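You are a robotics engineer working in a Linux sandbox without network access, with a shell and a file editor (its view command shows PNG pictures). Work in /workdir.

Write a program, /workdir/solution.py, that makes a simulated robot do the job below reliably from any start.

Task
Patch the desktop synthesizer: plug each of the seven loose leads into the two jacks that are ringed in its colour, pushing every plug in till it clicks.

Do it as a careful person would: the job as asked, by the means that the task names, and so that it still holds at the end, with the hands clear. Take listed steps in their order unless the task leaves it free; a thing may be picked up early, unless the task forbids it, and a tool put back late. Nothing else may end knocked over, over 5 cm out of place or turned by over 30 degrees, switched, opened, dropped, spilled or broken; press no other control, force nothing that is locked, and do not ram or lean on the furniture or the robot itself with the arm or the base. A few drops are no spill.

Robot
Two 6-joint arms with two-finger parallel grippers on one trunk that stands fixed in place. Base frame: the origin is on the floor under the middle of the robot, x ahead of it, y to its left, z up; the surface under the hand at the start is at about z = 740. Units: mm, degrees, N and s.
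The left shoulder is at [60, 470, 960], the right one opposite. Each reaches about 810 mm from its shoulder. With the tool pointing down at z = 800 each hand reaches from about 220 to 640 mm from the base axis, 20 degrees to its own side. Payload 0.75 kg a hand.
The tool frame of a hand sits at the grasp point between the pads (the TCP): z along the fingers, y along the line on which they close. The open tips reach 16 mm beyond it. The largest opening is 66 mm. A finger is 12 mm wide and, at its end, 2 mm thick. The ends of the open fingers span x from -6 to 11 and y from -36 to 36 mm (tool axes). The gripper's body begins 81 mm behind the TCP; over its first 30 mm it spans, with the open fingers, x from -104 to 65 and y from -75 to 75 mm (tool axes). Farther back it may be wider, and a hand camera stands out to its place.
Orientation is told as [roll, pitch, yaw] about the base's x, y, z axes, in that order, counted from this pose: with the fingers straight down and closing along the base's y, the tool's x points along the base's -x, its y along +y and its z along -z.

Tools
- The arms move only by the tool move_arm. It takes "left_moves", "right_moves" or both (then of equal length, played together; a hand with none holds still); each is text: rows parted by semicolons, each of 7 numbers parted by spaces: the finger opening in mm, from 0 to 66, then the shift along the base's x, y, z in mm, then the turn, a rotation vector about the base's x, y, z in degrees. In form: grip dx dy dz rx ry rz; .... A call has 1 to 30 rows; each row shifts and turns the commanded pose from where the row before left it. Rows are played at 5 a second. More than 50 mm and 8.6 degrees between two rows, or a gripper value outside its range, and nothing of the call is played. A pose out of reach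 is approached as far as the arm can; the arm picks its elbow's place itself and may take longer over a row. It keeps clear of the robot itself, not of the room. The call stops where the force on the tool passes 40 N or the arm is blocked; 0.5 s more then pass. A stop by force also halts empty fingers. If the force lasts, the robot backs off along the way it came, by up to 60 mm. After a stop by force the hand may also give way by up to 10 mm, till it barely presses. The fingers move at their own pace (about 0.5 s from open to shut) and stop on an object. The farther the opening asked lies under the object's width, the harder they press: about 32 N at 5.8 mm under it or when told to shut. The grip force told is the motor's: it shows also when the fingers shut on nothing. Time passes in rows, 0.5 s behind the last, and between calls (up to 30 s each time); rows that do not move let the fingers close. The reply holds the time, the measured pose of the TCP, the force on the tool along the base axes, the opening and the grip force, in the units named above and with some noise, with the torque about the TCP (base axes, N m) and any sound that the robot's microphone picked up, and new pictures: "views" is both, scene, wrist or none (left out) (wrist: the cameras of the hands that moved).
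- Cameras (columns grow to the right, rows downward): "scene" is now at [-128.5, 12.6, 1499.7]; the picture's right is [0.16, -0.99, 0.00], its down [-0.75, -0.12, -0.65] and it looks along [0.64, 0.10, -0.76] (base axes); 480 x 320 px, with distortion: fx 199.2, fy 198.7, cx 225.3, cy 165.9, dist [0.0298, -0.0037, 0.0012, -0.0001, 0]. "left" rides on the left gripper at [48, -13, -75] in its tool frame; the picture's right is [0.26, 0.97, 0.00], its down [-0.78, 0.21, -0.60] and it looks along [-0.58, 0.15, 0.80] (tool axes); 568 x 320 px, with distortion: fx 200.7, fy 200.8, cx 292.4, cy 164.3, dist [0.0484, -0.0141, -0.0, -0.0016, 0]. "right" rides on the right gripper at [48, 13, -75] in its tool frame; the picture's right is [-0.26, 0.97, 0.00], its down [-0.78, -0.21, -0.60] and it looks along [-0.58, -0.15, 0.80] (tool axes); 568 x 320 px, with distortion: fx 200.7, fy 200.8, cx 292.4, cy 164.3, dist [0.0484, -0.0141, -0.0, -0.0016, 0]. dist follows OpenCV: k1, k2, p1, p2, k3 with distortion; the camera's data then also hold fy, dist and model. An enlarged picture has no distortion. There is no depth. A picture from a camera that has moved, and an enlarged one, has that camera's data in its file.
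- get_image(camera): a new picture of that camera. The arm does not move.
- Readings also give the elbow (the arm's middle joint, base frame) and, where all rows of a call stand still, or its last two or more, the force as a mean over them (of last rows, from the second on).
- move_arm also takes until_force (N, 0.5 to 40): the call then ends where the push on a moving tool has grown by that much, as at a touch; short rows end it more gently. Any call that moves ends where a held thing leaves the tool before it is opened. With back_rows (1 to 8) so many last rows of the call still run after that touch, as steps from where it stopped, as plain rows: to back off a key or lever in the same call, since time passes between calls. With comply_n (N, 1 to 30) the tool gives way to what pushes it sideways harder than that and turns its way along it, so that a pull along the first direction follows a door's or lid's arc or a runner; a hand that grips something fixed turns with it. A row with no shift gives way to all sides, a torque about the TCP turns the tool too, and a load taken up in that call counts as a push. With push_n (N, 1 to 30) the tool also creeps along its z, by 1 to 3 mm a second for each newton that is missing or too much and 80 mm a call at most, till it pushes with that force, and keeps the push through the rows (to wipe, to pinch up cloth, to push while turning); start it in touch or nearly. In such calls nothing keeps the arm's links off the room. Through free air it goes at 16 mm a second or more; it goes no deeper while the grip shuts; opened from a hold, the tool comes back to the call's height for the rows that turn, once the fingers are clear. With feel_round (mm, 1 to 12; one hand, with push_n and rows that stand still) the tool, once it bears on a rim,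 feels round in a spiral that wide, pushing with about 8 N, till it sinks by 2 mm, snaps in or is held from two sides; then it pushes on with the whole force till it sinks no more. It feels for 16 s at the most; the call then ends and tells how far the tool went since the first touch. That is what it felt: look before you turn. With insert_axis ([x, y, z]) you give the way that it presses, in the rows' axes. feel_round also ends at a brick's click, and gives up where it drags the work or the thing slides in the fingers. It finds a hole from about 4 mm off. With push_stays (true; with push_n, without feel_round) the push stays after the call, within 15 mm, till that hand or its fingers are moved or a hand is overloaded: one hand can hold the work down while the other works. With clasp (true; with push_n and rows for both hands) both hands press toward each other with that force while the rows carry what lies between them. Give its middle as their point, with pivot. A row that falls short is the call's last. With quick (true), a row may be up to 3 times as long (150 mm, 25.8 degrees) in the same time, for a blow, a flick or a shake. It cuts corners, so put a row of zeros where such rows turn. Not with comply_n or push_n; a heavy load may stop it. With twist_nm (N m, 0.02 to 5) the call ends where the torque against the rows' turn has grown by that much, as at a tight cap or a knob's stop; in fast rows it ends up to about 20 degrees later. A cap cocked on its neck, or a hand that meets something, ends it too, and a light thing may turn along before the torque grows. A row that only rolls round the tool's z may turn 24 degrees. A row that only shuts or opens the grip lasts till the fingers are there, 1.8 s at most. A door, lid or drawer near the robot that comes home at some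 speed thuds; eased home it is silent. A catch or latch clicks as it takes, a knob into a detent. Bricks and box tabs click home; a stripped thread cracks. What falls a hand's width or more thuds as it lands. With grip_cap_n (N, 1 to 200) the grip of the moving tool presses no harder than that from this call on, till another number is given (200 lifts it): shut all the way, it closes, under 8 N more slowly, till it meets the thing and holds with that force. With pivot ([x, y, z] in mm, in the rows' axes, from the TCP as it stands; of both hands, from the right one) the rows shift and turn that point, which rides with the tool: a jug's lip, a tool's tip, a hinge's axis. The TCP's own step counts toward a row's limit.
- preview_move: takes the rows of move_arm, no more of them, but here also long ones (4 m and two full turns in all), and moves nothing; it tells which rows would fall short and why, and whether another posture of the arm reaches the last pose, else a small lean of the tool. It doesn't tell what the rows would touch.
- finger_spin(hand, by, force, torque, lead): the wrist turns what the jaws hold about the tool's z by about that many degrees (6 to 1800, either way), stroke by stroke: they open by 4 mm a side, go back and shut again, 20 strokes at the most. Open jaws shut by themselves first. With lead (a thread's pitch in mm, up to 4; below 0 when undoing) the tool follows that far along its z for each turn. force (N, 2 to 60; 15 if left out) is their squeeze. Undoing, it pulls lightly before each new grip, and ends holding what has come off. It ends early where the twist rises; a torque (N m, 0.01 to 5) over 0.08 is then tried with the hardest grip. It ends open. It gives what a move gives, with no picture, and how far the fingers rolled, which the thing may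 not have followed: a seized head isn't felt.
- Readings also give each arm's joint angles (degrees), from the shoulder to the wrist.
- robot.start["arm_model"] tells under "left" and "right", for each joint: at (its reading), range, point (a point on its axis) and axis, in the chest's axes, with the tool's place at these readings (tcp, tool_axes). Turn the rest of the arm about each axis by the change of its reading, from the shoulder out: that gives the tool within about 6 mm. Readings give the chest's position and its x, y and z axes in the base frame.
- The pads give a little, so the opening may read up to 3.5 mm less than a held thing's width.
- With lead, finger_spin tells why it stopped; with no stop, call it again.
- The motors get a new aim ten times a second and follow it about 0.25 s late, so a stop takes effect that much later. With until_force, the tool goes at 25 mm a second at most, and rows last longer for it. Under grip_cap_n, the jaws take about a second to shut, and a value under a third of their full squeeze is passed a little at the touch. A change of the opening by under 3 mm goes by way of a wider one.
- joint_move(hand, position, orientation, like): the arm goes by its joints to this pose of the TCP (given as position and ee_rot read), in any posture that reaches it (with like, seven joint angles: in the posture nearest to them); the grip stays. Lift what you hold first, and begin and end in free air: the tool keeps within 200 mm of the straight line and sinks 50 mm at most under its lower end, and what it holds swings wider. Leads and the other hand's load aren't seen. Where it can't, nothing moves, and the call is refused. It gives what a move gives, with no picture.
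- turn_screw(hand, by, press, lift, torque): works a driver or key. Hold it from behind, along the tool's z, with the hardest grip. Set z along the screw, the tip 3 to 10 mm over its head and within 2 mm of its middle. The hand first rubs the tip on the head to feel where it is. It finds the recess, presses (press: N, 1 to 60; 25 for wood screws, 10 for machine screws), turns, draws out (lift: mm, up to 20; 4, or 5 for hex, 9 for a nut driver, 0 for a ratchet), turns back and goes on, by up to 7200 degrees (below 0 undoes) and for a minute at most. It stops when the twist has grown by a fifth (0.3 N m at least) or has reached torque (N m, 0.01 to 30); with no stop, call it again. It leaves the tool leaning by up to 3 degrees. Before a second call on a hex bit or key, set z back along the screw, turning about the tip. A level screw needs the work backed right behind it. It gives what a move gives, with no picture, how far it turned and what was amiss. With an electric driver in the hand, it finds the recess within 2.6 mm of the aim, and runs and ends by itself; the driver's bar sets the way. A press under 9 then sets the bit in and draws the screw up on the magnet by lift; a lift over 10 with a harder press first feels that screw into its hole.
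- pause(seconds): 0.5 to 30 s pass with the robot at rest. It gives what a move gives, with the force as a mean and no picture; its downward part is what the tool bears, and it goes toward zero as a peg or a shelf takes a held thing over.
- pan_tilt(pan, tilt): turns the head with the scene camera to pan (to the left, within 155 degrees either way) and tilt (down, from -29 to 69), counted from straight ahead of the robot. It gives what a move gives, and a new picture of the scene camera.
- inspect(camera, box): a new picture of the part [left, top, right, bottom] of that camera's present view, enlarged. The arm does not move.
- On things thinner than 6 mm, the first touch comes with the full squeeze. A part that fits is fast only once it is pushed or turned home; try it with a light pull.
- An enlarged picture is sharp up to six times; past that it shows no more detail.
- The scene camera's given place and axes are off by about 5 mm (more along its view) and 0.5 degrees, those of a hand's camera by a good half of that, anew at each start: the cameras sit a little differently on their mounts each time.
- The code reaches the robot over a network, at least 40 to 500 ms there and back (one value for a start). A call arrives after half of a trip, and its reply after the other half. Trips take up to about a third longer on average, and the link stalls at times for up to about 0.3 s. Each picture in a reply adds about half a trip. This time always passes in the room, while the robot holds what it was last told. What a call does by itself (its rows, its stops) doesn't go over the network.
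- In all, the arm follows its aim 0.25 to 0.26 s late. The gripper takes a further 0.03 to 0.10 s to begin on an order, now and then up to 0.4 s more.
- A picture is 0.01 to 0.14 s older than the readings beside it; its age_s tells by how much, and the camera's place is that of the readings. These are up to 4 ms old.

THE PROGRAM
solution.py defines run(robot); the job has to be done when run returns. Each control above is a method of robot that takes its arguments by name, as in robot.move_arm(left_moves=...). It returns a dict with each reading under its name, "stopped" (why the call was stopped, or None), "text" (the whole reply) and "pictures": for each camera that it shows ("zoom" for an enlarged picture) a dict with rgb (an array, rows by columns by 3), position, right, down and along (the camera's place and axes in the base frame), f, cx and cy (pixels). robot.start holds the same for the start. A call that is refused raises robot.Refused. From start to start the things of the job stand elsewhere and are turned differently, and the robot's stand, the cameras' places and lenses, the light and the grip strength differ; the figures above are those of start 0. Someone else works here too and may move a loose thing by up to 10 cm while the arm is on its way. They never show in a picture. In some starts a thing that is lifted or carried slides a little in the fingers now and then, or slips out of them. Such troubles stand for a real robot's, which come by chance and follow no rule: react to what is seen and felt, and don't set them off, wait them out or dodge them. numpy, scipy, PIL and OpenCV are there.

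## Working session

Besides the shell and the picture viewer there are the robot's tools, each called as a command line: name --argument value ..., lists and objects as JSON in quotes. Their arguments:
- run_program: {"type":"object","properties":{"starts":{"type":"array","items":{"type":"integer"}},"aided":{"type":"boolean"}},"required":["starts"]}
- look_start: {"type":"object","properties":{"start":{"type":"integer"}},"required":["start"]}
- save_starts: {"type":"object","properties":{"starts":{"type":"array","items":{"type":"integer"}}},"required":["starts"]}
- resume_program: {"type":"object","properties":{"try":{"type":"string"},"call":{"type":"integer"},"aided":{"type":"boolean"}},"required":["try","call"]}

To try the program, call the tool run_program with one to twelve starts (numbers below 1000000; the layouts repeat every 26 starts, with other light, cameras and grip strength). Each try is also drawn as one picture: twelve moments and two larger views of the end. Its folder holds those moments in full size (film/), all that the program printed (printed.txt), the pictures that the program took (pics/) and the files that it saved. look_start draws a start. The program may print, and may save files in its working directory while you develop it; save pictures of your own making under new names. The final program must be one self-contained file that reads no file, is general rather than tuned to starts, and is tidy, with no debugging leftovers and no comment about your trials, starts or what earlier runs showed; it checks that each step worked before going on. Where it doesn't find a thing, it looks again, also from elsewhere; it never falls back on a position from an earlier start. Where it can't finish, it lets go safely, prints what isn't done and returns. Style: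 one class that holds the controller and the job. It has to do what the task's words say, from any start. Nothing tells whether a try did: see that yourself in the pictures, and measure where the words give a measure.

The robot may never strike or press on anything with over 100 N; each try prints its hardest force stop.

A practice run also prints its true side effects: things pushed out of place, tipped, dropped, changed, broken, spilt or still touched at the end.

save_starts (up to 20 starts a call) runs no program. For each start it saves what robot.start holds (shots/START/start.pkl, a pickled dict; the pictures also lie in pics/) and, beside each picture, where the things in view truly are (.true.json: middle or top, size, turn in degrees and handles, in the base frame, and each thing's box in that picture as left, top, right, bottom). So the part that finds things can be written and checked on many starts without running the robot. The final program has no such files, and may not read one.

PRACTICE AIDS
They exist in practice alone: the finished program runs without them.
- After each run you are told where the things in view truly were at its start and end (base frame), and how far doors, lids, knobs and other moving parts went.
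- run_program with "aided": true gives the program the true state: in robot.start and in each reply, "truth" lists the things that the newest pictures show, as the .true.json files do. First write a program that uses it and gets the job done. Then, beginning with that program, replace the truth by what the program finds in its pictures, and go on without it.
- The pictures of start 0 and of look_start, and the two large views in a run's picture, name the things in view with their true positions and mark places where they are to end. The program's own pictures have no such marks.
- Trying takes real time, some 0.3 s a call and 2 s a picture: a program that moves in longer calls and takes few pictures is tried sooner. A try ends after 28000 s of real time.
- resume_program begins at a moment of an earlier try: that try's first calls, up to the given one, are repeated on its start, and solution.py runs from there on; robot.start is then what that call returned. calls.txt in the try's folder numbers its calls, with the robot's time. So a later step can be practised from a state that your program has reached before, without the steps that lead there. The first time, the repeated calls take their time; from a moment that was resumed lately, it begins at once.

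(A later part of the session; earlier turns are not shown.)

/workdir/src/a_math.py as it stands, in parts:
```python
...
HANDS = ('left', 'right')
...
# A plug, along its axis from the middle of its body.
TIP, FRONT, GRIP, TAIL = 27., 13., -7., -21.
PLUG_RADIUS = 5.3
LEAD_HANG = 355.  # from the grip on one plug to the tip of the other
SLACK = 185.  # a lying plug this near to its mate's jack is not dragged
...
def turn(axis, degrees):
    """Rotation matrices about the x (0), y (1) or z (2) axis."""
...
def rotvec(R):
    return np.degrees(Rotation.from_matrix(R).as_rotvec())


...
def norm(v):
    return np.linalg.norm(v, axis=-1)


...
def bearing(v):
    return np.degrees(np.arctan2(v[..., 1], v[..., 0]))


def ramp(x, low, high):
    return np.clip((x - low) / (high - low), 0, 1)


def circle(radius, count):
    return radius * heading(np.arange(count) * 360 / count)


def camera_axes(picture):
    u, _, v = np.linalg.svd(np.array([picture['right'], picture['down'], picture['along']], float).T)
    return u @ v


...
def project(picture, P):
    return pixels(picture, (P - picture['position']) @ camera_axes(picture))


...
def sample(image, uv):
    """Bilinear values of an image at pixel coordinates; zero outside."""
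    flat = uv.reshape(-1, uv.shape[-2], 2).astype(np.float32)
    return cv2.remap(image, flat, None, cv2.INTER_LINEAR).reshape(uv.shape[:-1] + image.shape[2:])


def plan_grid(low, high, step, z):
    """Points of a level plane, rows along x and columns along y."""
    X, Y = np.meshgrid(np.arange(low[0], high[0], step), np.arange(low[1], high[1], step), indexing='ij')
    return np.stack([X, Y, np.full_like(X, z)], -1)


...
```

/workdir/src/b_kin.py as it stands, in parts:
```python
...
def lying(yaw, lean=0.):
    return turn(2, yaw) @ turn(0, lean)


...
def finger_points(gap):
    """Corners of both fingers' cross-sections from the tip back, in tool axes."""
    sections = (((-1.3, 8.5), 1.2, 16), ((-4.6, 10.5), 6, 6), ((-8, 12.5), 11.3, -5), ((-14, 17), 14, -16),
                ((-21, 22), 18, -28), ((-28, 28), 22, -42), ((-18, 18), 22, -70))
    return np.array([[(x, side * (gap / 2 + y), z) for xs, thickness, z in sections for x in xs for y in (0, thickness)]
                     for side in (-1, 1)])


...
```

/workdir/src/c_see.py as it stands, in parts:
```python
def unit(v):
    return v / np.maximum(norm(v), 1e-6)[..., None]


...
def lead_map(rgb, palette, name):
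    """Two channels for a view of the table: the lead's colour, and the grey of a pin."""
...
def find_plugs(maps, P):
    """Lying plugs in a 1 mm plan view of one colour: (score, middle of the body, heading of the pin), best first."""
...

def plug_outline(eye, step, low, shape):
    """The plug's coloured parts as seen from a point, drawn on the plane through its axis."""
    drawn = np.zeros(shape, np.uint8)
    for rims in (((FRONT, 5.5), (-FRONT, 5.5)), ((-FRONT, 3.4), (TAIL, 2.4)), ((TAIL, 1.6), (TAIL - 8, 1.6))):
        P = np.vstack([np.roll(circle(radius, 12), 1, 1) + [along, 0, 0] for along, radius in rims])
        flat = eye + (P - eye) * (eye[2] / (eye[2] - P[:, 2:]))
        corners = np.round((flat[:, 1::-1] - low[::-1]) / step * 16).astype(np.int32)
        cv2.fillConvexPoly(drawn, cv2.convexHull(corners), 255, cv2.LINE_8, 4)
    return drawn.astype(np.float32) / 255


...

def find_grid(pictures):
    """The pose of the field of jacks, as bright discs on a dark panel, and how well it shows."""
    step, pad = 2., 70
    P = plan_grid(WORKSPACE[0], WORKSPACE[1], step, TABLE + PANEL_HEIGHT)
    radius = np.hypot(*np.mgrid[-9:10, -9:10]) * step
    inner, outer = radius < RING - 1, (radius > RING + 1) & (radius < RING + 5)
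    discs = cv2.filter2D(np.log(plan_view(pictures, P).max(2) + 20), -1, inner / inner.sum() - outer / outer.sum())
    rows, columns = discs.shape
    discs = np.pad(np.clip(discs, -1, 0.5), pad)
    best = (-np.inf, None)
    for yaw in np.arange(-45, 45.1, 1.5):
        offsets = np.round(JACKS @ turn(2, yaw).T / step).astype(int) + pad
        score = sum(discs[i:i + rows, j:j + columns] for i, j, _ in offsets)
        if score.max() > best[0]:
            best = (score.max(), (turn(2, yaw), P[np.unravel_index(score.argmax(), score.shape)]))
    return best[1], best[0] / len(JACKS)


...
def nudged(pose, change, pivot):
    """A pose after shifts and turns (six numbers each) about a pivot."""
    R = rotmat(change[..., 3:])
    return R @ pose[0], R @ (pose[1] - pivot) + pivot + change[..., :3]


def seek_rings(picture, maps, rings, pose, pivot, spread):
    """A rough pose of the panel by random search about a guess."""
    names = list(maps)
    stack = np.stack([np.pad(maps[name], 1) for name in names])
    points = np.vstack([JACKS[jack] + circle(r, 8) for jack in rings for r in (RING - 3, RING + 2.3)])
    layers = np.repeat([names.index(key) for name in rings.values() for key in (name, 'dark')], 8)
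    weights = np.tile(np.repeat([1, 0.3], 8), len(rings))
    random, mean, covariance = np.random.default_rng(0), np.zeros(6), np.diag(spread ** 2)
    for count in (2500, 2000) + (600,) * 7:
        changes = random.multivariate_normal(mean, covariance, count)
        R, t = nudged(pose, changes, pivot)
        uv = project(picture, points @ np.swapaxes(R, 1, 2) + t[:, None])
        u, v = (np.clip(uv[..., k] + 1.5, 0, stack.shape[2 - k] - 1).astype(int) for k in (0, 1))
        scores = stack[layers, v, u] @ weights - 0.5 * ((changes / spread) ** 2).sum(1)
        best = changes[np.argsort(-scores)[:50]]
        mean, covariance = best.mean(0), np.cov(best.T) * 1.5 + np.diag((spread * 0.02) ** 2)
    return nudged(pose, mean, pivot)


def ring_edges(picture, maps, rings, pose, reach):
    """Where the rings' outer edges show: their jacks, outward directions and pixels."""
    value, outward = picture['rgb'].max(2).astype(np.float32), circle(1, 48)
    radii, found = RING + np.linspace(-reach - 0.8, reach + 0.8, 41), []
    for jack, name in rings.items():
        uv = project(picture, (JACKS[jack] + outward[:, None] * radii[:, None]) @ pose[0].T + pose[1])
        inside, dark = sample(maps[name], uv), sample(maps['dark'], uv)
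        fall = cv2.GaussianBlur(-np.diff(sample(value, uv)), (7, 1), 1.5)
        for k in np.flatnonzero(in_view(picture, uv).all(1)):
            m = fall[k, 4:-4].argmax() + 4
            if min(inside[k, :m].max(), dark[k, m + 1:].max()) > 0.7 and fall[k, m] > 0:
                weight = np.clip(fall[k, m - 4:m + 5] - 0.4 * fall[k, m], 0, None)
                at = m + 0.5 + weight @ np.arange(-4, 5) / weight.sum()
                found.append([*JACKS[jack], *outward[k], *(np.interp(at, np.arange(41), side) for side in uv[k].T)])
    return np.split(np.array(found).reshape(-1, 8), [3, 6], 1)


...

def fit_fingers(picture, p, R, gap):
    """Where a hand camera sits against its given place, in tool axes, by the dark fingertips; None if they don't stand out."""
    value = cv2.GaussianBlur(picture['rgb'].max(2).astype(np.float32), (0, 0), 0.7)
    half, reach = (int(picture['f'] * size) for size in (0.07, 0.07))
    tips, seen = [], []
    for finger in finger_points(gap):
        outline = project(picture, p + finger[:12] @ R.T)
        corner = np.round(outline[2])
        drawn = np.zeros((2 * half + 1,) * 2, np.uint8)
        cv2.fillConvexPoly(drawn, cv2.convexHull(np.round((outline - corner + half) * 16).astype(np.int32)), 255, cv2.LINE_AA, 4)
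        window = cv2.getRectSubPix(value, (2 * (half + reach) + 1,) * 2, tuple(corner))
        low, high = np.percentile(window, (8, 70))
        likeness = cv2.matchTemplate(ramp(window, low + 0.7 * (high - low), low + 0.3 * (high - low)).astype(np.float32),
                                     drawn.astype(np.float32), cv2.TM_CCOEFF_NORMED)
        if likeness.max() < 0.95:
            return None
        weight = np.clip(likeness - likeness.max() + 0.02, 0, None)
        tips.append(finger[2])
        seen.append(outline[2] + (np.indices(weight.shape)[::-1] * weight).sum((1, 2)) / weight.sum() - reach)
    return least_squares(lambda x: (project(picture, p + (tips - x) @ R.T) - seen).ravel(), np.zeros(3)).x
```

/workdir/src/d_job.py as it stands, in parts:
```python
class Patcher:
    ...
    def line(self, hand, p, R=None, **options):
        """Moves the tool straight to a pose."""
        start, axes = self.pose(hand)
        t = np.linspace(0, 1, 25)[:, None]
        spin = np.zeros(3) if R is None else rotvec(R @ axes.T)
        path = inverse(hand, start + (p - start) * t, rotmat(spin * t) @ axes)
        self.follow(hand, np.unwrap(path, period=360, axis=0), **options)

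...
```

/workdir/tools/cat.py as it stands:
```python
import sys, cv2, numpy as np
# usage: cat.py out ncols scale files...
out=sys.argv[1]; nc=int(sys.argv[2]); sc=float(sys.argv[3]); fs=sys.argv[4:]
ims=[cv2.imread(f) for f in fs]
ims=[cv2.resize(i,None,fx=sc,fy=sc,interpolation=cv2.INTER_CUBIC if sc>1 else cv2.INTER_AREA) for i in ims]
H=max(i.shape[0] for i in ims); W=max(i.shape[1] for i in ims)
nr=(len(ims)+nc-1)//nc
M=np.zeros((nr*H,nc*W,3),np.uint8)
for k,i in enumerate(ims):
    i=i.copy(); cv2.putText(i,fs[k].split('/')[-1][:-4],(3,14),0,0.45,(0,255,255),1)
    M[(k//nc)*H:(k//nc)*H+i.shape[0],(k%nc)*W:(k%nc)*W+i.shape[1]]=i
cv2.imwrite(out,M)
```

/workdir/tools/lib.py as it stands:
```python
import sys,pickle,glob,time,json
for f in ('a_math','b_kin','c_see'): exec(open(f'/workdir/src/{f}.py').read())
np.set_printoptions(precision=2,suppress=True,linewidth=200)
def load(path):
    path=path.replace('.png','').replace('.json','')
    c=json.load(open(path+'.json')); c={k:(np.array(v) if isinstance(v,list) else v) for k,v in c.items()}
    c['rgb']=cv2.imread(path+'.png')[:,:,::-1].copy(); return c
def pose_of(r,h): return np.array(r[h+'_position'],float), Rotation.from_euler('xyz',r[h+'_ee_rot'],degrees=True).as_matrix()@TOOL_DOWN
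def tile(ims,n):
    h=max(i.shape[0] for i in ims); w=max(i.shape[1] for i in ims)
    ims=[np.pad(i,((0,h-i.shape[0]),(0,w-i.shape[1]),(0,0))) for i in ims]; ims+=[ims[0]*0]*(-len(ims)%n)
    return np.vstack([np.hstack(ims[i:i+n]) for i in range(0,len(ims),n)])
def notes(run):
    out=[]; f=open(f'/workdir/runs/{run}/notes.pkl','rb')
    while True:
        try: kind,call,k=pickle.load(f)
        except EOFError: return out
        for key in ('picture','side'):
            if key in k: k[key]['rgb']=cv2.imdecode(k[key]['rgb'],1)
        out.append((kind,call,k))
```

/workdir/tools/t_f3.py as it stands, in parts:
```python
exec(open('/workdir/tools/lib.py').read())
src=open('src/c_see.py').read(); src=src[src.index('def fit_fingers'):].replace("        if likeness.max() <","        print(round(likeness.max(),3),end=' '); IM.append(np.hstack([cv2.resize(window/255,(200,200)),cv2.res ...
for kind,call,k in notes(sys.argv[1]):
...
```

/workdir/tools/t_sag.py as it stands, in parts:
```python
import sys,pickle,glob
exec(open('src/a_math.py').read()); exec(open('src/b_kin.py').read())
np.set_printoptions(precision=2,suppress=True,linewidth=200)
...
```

View /workdir/tmp/a.png

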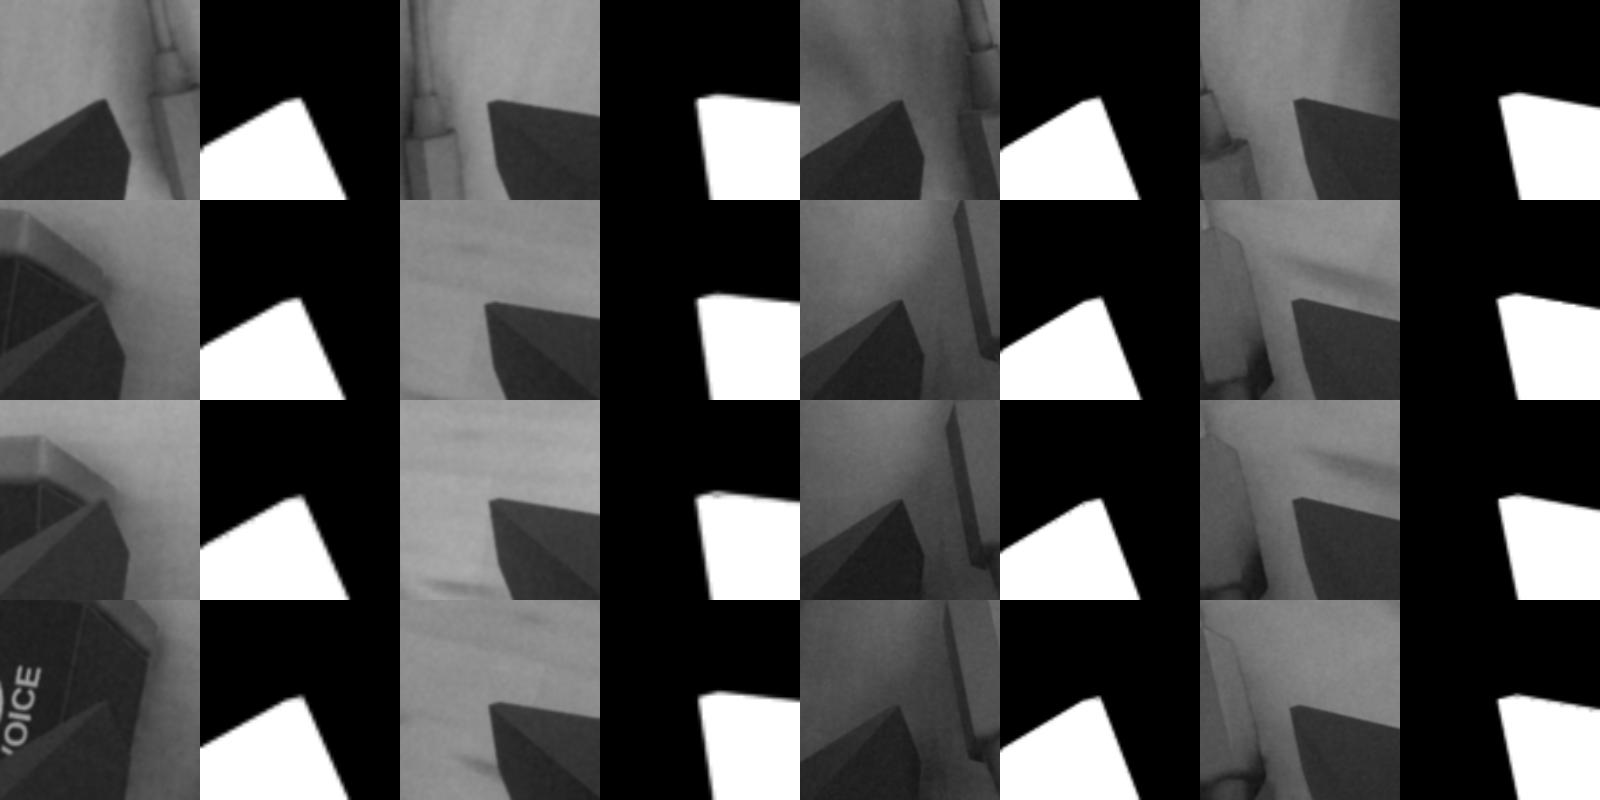

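```bash
cd /workdir; python3 - <<'E'
s=open('src/c_see.py').read()
a=s.index("def plug_outline"); b=s.index("def find_grid")
s=s[:a]+'''def climb(score, spread, counts):
    """The change with the best score, by random search under a Gaussian prior."""
    random, mean, covariance = np.random.default_rng(0), np.zeros(len(spread)), np.diag(spread ** 2)
    for count in counts:
        changes = random.multivariate_normal(mean, covariance, count)
        best = changes[np.argsort(0.5 * ((changes / spread) ** 2).sum(1) - score(changes))[:50]]
        mean, covariance = best.mean(0), np.cov(best.T) * 1.5 + np.diag((spread * 0.015) ** 2)
    return mean


def plug_rim(eye, middles, pins, swell, margin):
    """Points just inside and just outside the outline of plugs (rows) as seen from the eye."""
    along, radius, across, ahead = OUTLINE.T
    radius = radius + swell[:, None] * (radius > 5)
    centres = middles[:, None] + along[:, None] * pins[:, None]
    sight = unit(centres - eye)
    side = unit(np.cross(pins[:, None], sight))
    onward = np.cross(sight, side) * ahead[:, None]
    bulge = abs((sight * pins[:, None]).sum(-1)) * np.sqrt(1 - across ** 2)
    rim = centres + radius[..., None] * (side * across[:, None] + onward * bulge[..., None])
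    outward = np.where(ahead[:, None] == 0, side * across[:, None], onward)
    return rim - margin * outward, rim + margin * outward


def fit_plug(views, axes, middle, spread):
    """Fits a plug's outline to views (picture, colour map, map of what is not hidden).

    spread: along, across and up in mm, pitch and yaw in degrees. Gives its axes, its middle and each view's agreement.
    """
    def moved(changes):
        return axes @ turn(2, changes[..., 4]) @ turn(1, changes[..., 3]), middle + changes[..., :3] @ axes.T

    def agreement(changes):
        R, middles = moved(changes)
        totals = []
        for (picture, _, _), image in zip(views, images):
            inner, outer = (sample(image, project(picture, P))
                            for P in plug_rim(picture['position'], middles, R[..., 0], changes[:, 5], margin))
            weight = inner[..., 1] * outer[..., 1]
            totals.append(np.stack([(weight * (inner[..., 0] - outer[..., 0])).sum(1), weight.sum(1)]))
        return np.array(totals)

    spread, found = np.r_[spread, 0.3], np.zeros(6)
    for margin, counts in ((1.8, (2000, 1000, 500, 500)), (0.7, (500,) * 7)):
        blurs = [0.7 * margin * picture['f'] / norm(middle - picture['position']) for picture, _, _ in views]
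        images = [np.dstack([cv2.GaussianBlur(colour, (0, 0), blur), shown]) for (_, colour, shown), blur in zip(views, blurs)]
        narrow = np.minimum(spread, [1.5, 1.5, 4, 8, 4, 1]) if margin < 1 else spread
        found = found + climb(lambda changes: 3 * agreement(found + changes)[:, 0].sum(0), narrow, counts)
    sums, weights = agreement(found[None])[:, :, 0].T
    return *moved(found), sums / np.maximum(weights, 10) / 0.85


def finger_mask(picture, fingers):
    """One where a picture is not covered by these fingers (sets of corners)."""
    shown = np.ones(picture['rgb'].shape[:2], np.float32)
    for corners in fingers:
        hull = cv2.convexHull(np.round(project(picture, corners)).astype(np.int32))
        cv2.fillConvexPoly(shown, hull, 0)
        cv2.polylines(shown, [hull], True, 0, int(2 * picture['f'] / norm(corners[0] - picture['position'])) + 1)
    return shown


'''+s[b:]
a=s.index("    random, mean, covariance = np.random.default_rng(0), np.zeros(6), np.diag(spread ** 2)\n    for count in (2500"); b=s.index("def ring_edges")
s=s[:a]+'''
    def score(changes):
        R, t = nudged(pose, changes, pivot)
        uv = project(picture, points @ np.swapaxes(R, 1, 2) + t[:, None])
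        u, v = (np.clip(uv[..., k] + 1.5, 0, stack.shape[2 - k] - 1).astype(int) for k in (0, 1))
        return stack[layers, v, u] @ weights

    return nudged(pose, climb(score, spread, (2500, 2000) + (600,) * 7), pivot)


'''+s[b:]
a=s.index("def fit_fingers")
s=s[:a]+'''def sight_finger(picture, corners):
    """The direction in which a dark fingertip's upper corner truly shows, or None if it does not stand out."""
    half = int(0.07 * picture['f'])
    outline = project(picture, corners)
    corner = np.round(outline[2])
    drawn = np.zeros((2 * half + 1,) * 2, np.uint8)
    cv2.fillConvexPoly(drawn, cv2.convexHull(np.round((outline - corner + half) * 16).astype(np.int32)), 255, cv2.LINE_AA, 4)
    window = cv2.getRectSubPix(picture['rgb'].max(2).astype(np.float32), (4 * half + 1,) * 2, tuple(corner))
    low, high = np.percentile(window, (8, 70))
    dark = ramp((window - low) / max(high - low, 1), 0.7, 0.3).astype(np.float32)
    likeness = cv2.matchTemplate(dark, drawn.astype(np.float32), cv2.TM_CCOEFF_NORMED)
    if likeness.max() < 0.97:
        return None
    weight = np.clip(likeness - likeness.max() + 0.02, 0, None)
    u, v = outline[2] + (np.indices(weight.shape)[::-1] * weight).sum((1, 2)) / weight.sum() - half
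    return camera_axes(picture) @ unit(np.array([u - picture['cx'], v - picture['cy'], picture['f']]))
'''
open('src/c_see.py','w').write(s)
s=open('src/a_math.py').read()
s=s.replace("LEAD_HANG =",'''# Its outline: place along the axis, radius, share of the radius to the side, and which end (0 for the flanks).
OUTLINE = np.array([(along, radius, side, 0) for side in (-1, 1) for along, radius in
                    [(a, 5.5) for a in np.linspace(-10.5, 10.5, 8)] + [(-15, 3.2), (-17, 2.9), (-19, 2.6), (-23, 1.6)]]
                   + [(FRONT, 5.5, side, 1) for side in np.linspace(-0.7, 0.7, 8)]
                   + [(-FRONT, 5.5, side, -1) for side in (-0.85, -0.75, 0.75, 0.85)])
LEAD_HANG =''')
open('src/a_math.py','w').write(s)
E
cat > tools/t_fit.py <<'E'
exec(open('/workdir/tools/lib.py').read())
N=notes(sys.argv[1]); A={h:np.eye(3)*0.02 for h in HANDS}; B={h:np.zeros(3) for h in HANDS}
for kind,call,k in N:
    if kind=='spot':
        p,R=k['pose']; c=k['picture']; g=round(k['gap']/2)*2
        for f in finger_points(g):
            d=sight_finger(c,p+f[:12]@R.T)
            if d is not None:
                d=d@R; M=np.eye(3)-np.outer(d,d); A[k['hand']]+=M; B[k['hand']]+=M@(f[2]-(c['position']-p)@R)
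                #print(call,k['hand'],M@(f[2]-(c['position']-p)@R))
mount={h:np.linalg.solve(A[h],B[h]) for h in HANDS}; print(mount)
ims=[]
for kind,call,k in N:
    if kind=='spot' and (call<25 or call>80):
        p,R=k['pose']; c=dict(k['picture']); c['position']=c['position']+R@mount[k['hand']]
        maps=lead_map(c['rgb'],k['palette'],k['name']); m,yaw=k['plug']
        if k['reach']>10:
            P=plan_grid(m-80,m+80,1.,m[2]); F=find_plugs(sample(maps,project(c,P)),P); _,m,yaw=min(F,key=lambda f:norm(f[1]-m))
        else: m,yaw=last
        t=time.time(); ax,mid,ag=fit_plug([(c,maps[...,0],finger_mask(c,p+finger_points(k['gap'])[:,:16]@R.T))],lying(yaw),m,(6,6,8,12,5)); last=mid,bearing(ax[:,0])
        print(call,mid,'yaw %.1f pitch %.1f'%(bearing(ax[:,0]),-np.degrees(np.arcsin(ax[2,0]))),ag,'dist %.1f'%norm(mid-c['position']),round(time.time()-t,2))
        im=c['rgb'][:,:,::-1].copy()
        for u,v in project(c,plug_rim(c['position'],mid[None],ax[None,:,0],np.zeros(1),0)[0][0]): cv2.circle(im,(int(u*4),int(v*4)),4,(255,0,255),-1,cv2.LINE_AA,2)
        ims.append(im)
cv2.imwrite('tmp/a.png',tile(ims[:12],3))
E
python3 tools/t_fit.py 018_start0
```

```text
{'left': array([-3.61,  0.52,  1.96]), 'right': array([ 1.74,  1.39, -3.7 ])}
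19 [349.72 -59.03 741.82] yaw 72.0 pitch 14.2 [0.88] dist 173.3 0.06
21 [345.9  -60.24 737.89] yaw 71.5 pitch 14.3 [0.92] dist 118.0 0.06
86 [ 467.48 -210.28  745.21] yaw -154.7 pitch 10.1 [0.84] dist 166.8 0.06
88 [ 464.62 -211.56  746.89] yaw -152.8 pitch 23.9 [0.79] dist 112.6 0.05
106 [ 359.38 -144.36  737.26] yaw -59.6 pitch -4.6 [0.81] dist 172.4 0.05
108 [ 359.02 -147.14  738.6 ] yaw -58.3 pitch 19.6 [0.81] dist 114.0 0.06
119 [ 363.41 -141.2   737.57] yaw -60.8 pitch -4.0 [0.8] dist 174.0 0.06
121 [ 363.02 -143.89  737.88] yaw -60.1 pitch 19.7 [0.81] dist 114.3 0.06
132 [ 369.17 -128.64  739.75] yaw -51.6 pitch 22.3 [0.84] dist 172.7 0.05
134 [ 368.37 -130.73  742.36] yaw -51.9 pitch 24.5 [0.86] dist 108.5 0.05
173 [351.36  99.31 743.86] yaw 76.5 pitch 21.6 [0.9] dist 161.4 0.05
175 [356.66 100.44 739.56] yaw 74.9 pitch 21.4 [0.91] dist 112.5 0.05
200 [336.42 135.63 745.93] yaw 100.6 pitch 19.9 [0.85] dist 162.5 0.05
202 [338.74 137.08 745.39] yaw 99.2 pitch 21.5 [0.8] dist 109.5 0.06
```

View /workdir/tmp/a.png

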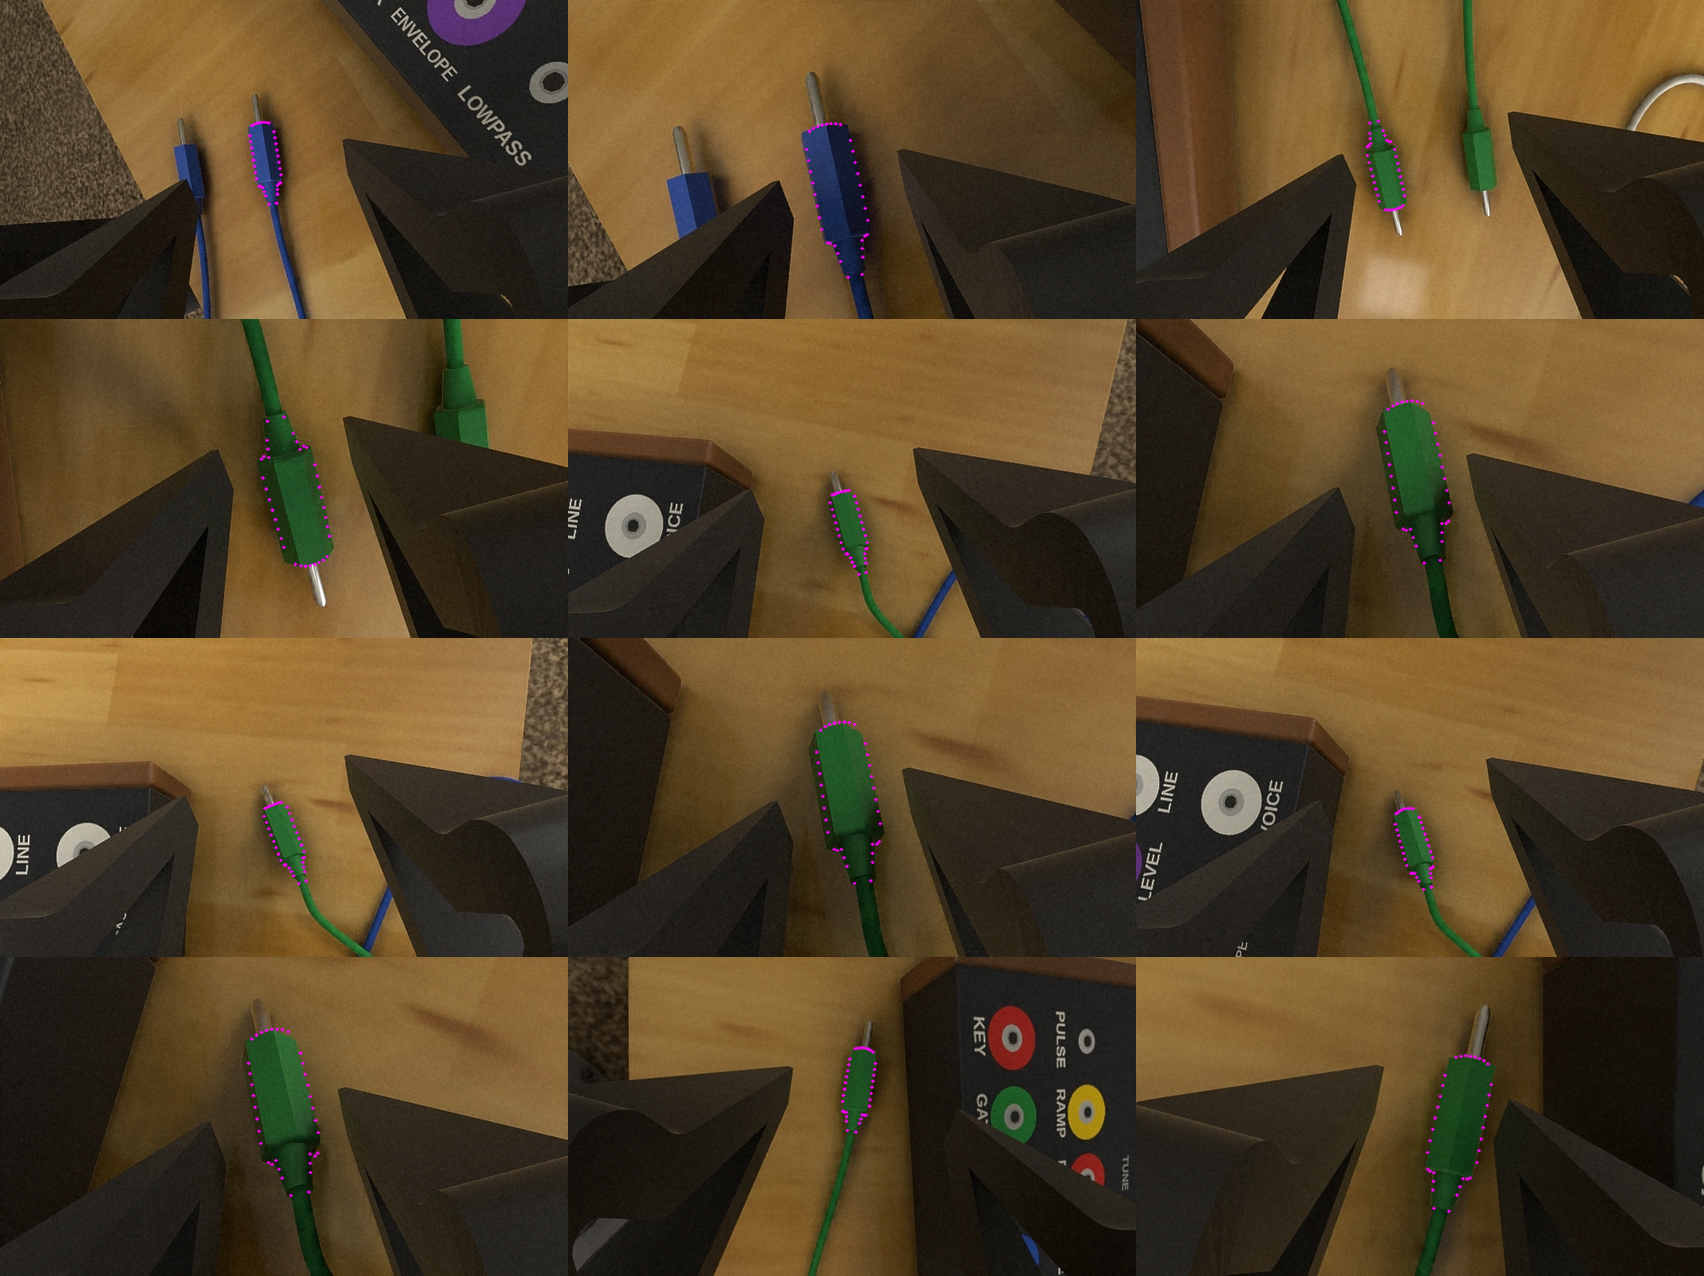

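```bash
cd /workdir; cat > tools/t_dim.py <<'E'
exec(open('/workdir/tools/lib.py').read())
N={c:k for _,c,k in notes('018_start0')}; ims=[]
for call,m,yaw in ((21,[345.9,-60.24,739],71),(88,[464.6,-211.6,745],-153.5),(175,[356.66,100.44,741],79),(202,[338.7,137.1,745.4],98)):
    k=N[call]; p,R=k['pose']; c=dict(k['picture']); c['position']=c['position']+R@{'left':[-3.61,0.52,1.96],'right':[1.74,1.39,-3.7]}[k['hand']]
    G=plan_grid((-35,-14),(35,14),0.07,0.); im=sample(c['rgb'],project(c,m+G@lying(yaw).T))[:,:,::-1]
    im=np.clip(im*1.6,0,255).astype(np.uint8).copy()
    for a in range(-35,35): cv2.line(im,(0,int((a+35)/.07)),(30 if a%5==0 else 12,int((a+35)/.07)),(255,255,255))
    for a in range(-14,14): cv2.line(im,(int((a+14)/.07),0),(int((a+14)/.07),30 if a%5==0 else 12),(255,255,255))
    ims.append(im); print(call,unit(np.array(m)-c['position'])@lying(yaw),norm(m-c['position']))
cv2.imwrite('tmp/a.png',tile(ims,4))
E
python3 tools/t_dim.py
```

```text
21 [ 0.18  0.33 -0.93] 116.97221298370111
88 [ 0.29  0.06 -0.95] 114.41549210121856
175 [ 0.2  -0.36 -0.91] 111.13753721806154
202 [ 0.28  0.09 -0.95] 109.51716355251105
```

View /workdir/tmp/a.png

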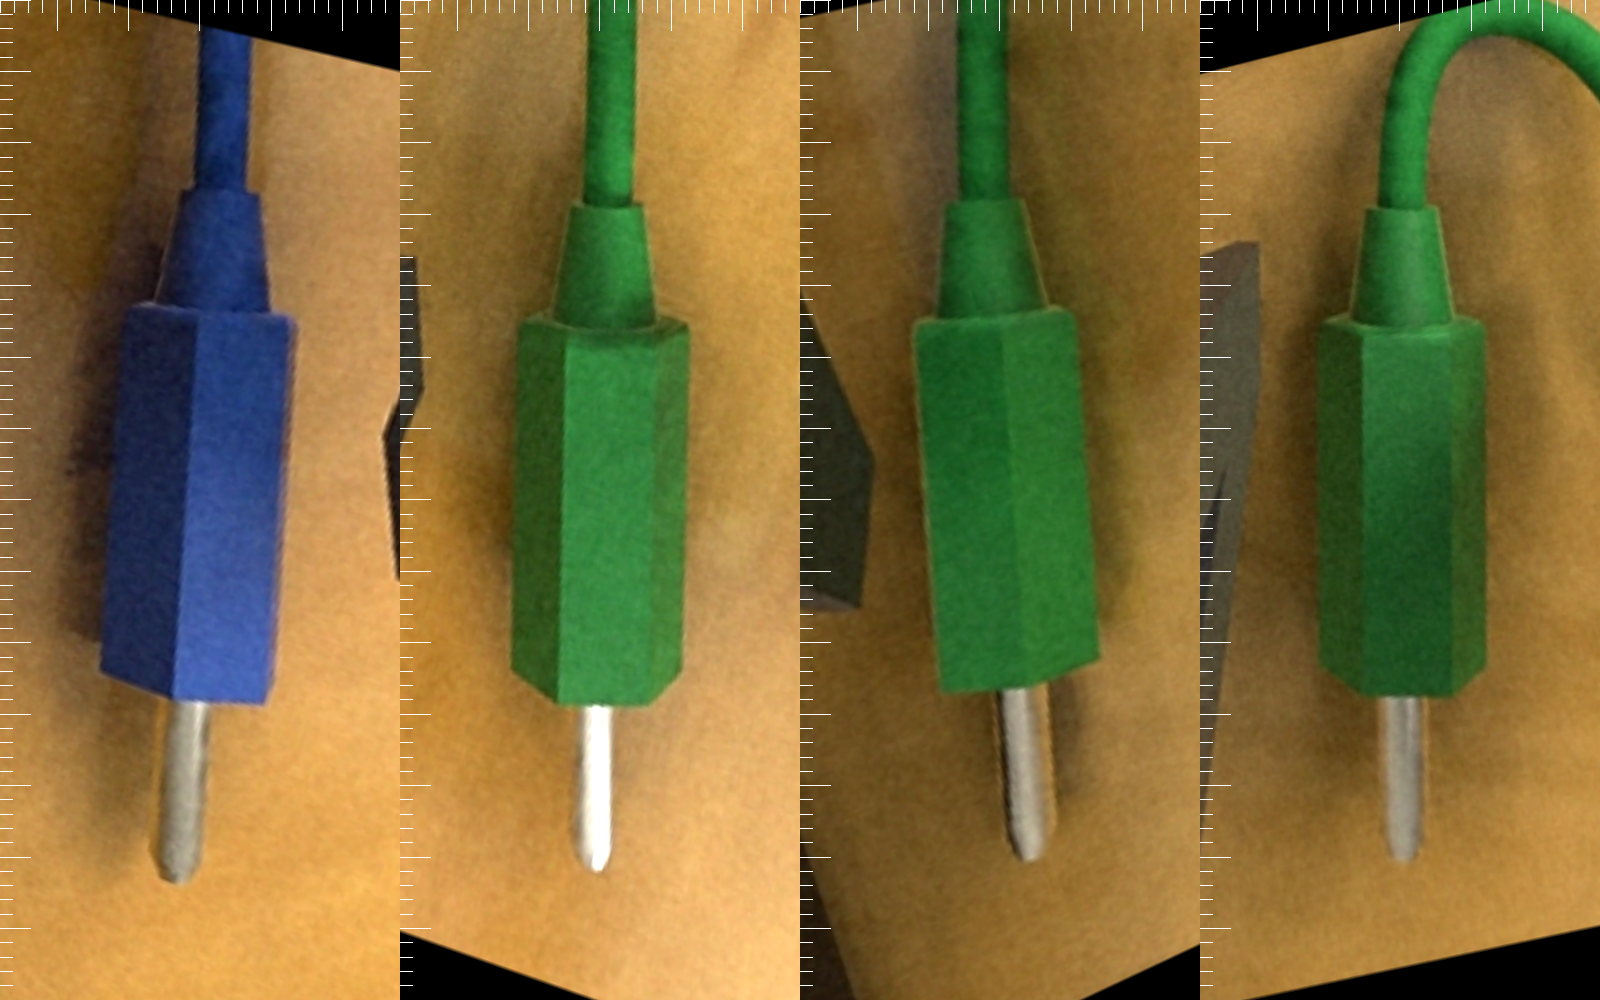

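```bash
cd /workdir; python3 - <<'E'
s=open('src/a_math.py').read()
s=s.replace("27., 13., -7., -21.","26.4, 12.4, -6., -20.4").replace("PLUG_RADIUS = 5.3","PLUG_RADIUS = 5.2")
s=s.replace("[(a, 5.5) for a in np.linspace(-10.5, 10.5, 8)] + [(-15, 3.2), (-17, 2.9), (-19, 2.6), (-23, 1.6)]","[(a, 5.7) for a in np.linspace(-10, 10, 8)] + [(-15, 3.4), (-17, 3.1), (-19, 2.8), (-23, 1.75)]").replace("FRONT, 5.5, side","FRONT, 5.7, side").replace("(-0.85, -0.75, 0.75, 0.85)","(-0.9, -0.8, 0.8, 0.9)")
open('src/a_math.py','w').write(s)
E
python3 tools/t_fit.py 018_start0
```

```text
{'left': array([-3.61,  0.52,  1.96]), 'right': array([ 1.74,  1.39, -3.7 ])}
19 [349.82 -58.64 741.58] yaw 67.3 pitch 1.8 [0.93] dist 173.6 0.06
21 [346.76 -61.28 741.14] yaw 66.1 pitch -0.7 [0.93] dist 114.5 0.06
86 [ 466.16 -210.85  743.46] yaw -154.2 pitch -8.6 [0.92] dist 168.8 0.06
88 [ 463.67 -212.34  742.55] yaw -153.8 pitch 12.9 [0.83] dist 117.1 0.06
106 [ 359.23 -144.45  739.16] yaw -59.3 pitch -2.4 [0.84] dist 170.5 0.06
108 [ 359.52 -147.65  737.16] yaw -58.8 pitch 15.5 [0.82] dist 115.6 0.07
119 [ 363.49 -141.43  738.72] yaw -60.7 pitch -3.2 [0.83] dist 172.9 0.06
121 [ 363.67 -144.6   735.99] yaw -60.5 pitch 16.8 [0.84] dist 116.4 0.06
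132 [ 369.32 -128.9   740.09] yaw -51.9 pitch 20.8 [0.87] dist 172.4 0.06
134 [ 369.13 -131.41  740.6 ] yaw -52.1 pitch 23.0 [0.88] dist 110.4 0.07
173 [352.16  99.86 741.52] yaw 79.1 pitch 13.8 [0.92] dist 163.9 0.07
175 [357.09 100.42 738.47] yaw 81.4 pitch 5.7 [0.93] dist 113.6 0.06
200 [336.2  136.08 744.99] yaw 100.0 pitch 16.0 [0.88] dist 163.6 0.05
202 [338.24 137.93 741.79] yaw 98.2 pitch 8.9 [0.81] dist 113.3 0.06
```

```bash
cd /workdir; cat >> tools/t_fit.py <<'E'
ims=[]
for kind,call,k in N:
    if kind=='held':
        p,R=k['pose']; c=dict(k['picture']); c['position']=c['position']+R@mount[k['hand']]
        maps=lead_map(c['rgb'],k['palette'],k['name']); ax0,m0=k['held']
        F=p+finger_points(10)[:,:20]@R.T; near=F[[int(((c['position']-p)@R)[1]>0)]]
        sh=finger_mask(c,near)
        ax,mid,ag=fit_plug([(c,maps[...,0],sh)],R@ax0,p+R@m0,(6,2,8,12 if call==137 else 1,2))
        print(call,((mid-p)@R-m0)@ax0,rotvec((R@ax0).T@ax),ag)
        im=(c['rgb'][:,:,::-1]*(0.6+0.9*sh[...,None])).clip(0,255).astype(np.uint8).copy()
        for u,v in project(c,plug_rim(c['position'],mid[None],ax[None,:,0],np.zeros(1),0)[0][0]): cv2.circle(im,(int(u*4),int(v*4)),4,(255,0,255),-1,cv2.LINE_AA,2)
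        for u,v in project(c,F[:,:12].reshape(-1,3)): cv2.circle(im,(int(u*4),int(v*4)),6,(0,255,255),-1,cv2.LINE_AA,2)
        ims+=[im]
cv2.imwrite('tmp/a.png',tile(ims,3))
E
python3 tools/t_fit.py 018_start0 | tail -3
```

```text
91 [ 2.08  0.38 -1.86] [-0.   -0.17 -0.78] [0.65]
137 [ 3.73 -0.75  4.07] [ 0.13 24.53 -0.62] [0.94]
178 [-0.24 -0.42 -5.69] [ 0.   -0.    1.08] [0.78]
```

View /workdir/tmp/a.png

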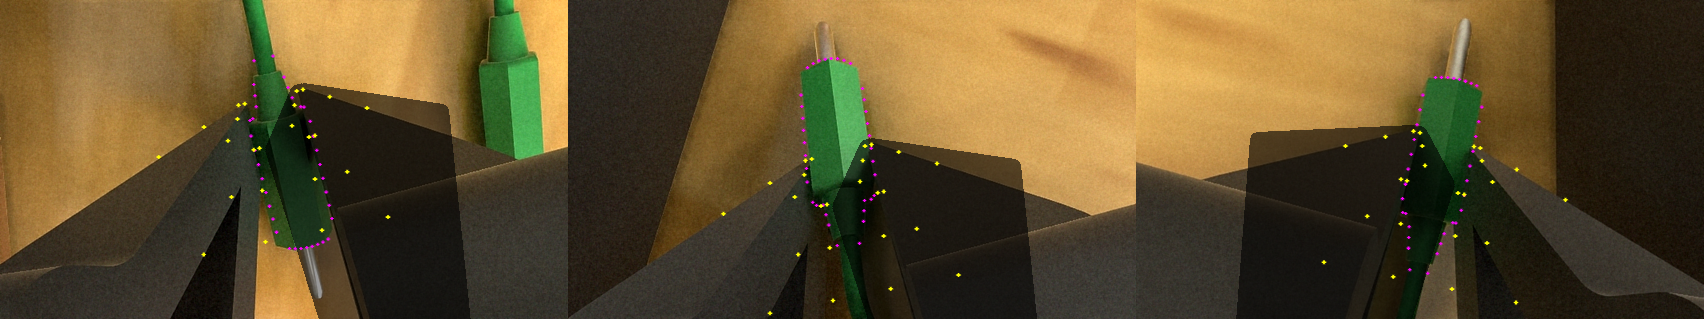

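```bash
cd /workdir; R=runs/018_start0; ls $R/pics | grep png | tr '\n' ' ' | cut -c1-900; python3 tools/cat.py tmp/a.png 3 1.15 $R/pics/{095,102,103,161,162,181}_zoom.png
```

```text
000_left.png 000_right.png 000_scene.png 003_scene.png 004_zoom.png 005_zoom.png 006_zoom.png 007_zoom.png 008_zoom.png 009_zoom.png 010_zoom.png 011_zoom.png 012_zoom.png 013_zoom.png 014_zoom.png 015_zoom.png 016_zoom.png 020_zoom.png 022_zoom.png 029_zoom.png 030_zoom.png 033_zoom.png 036_zoom.png 042_zoom.png 043_zoom.png 047_zoom.png 049_zoom.png 055_zoom.png 056_zoom.png 060_zoom.png 062_zoom.png 069_zoom.png 070_zoom.png 073_zoom.png 076_zoom.png 082_zoom.png 083_zoom.png 087_zoom.png 089_zoom.png 096_zoom.png 097_zoom.png 098_zoom.png 102_zoom.png 104_zoom.png 107_zoom.png 113_zoom.png 122_zoom.png 123_zoom.png 126_zoom.png 128_zoom.png 137_zoom.png 138_zoom.png 141_zoom.png 143_zoom.png 151_zoom.png 152_zoom.png 156_zoom.png 158_zoom.png 161_zoom.png 164_zoom.png 166_zoom.png 170_zoom.png 172_zoom.png 177_zoom.png 179_zoom.png 184_zoom.png 189_zoom.png 190_zoom.png 191_zoom.png [ WARN:0@0.007] global loadsave.cpp:275 findDecoder imread_('runs/018_start0/pics/095_zoom.png'): can't open/read file: check file path/integrity
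[ WARN:0@0.013] global loadsave.cpp:275 findDecoder imread_('runs/018_start0/pics/103_zoom.png'): can't open/read file: check file path/integrity
[ WARN:0@0.019] global loadsave.cpp:275 findDecoder imread_('runs/018_start0/pics/162_zoom.png'): can't open/read file: check file path/integrity
[ WARN:0@0.019] global loadsave.cpp:275 findDecoder imread_('runs/018_start0/pics/181_zoom.png'): can't open/read file: check file path/integrity
Traceback (most recent call last):
  File "/workdir/tools/cat.py", line 5, in <module>
    ims=[cv2.resize(i,None,fx=sc,fy=sc,interpolation=cv2.INTER_CUBIC if sc>1 else cv2.INTER_AREA) for i in ims]
         ~~~~~~~~~~^^^^^^^^^^^^^^^^^^^^^^^^^^^^^^^^^^^^^^^^^^^^^^^^^^^^^^^^^^^^^^^^^^^^^^^^^^^^^^
cv2.error: OpenCV(4.12.0) /io/opencv/modules/imgproc/src/resize.cpp:4208: error: (-215:Assertion failed) !ssize.empty() in function 'resize'
```

View /workdir/tmp/a.png

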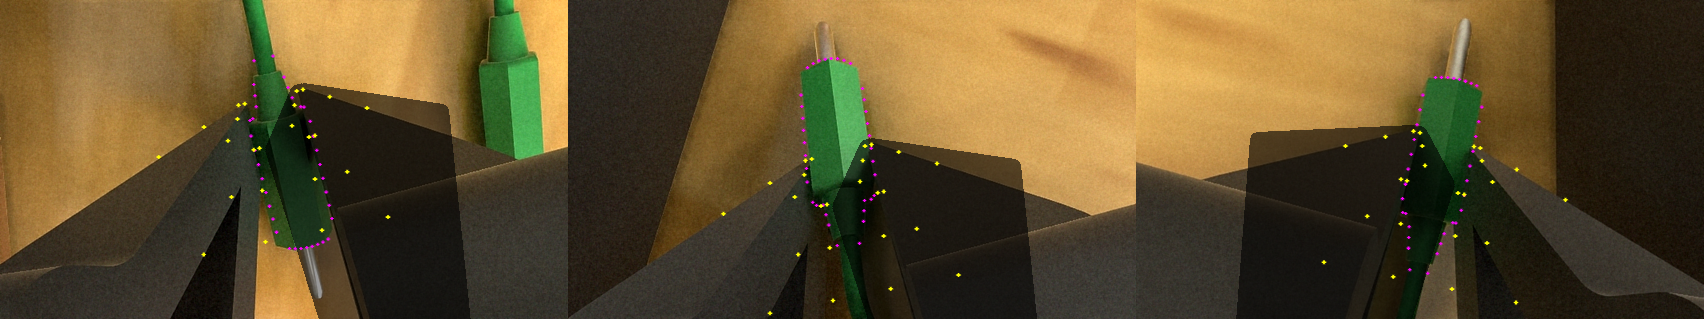

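```bash
cd /workdir; R=runs/018_start0; python3 tools/cat.py tmp/a.png 3 1.15 $R/pics/{113,122,123,189,190}_zoom.png
```

```text
(no output)
```

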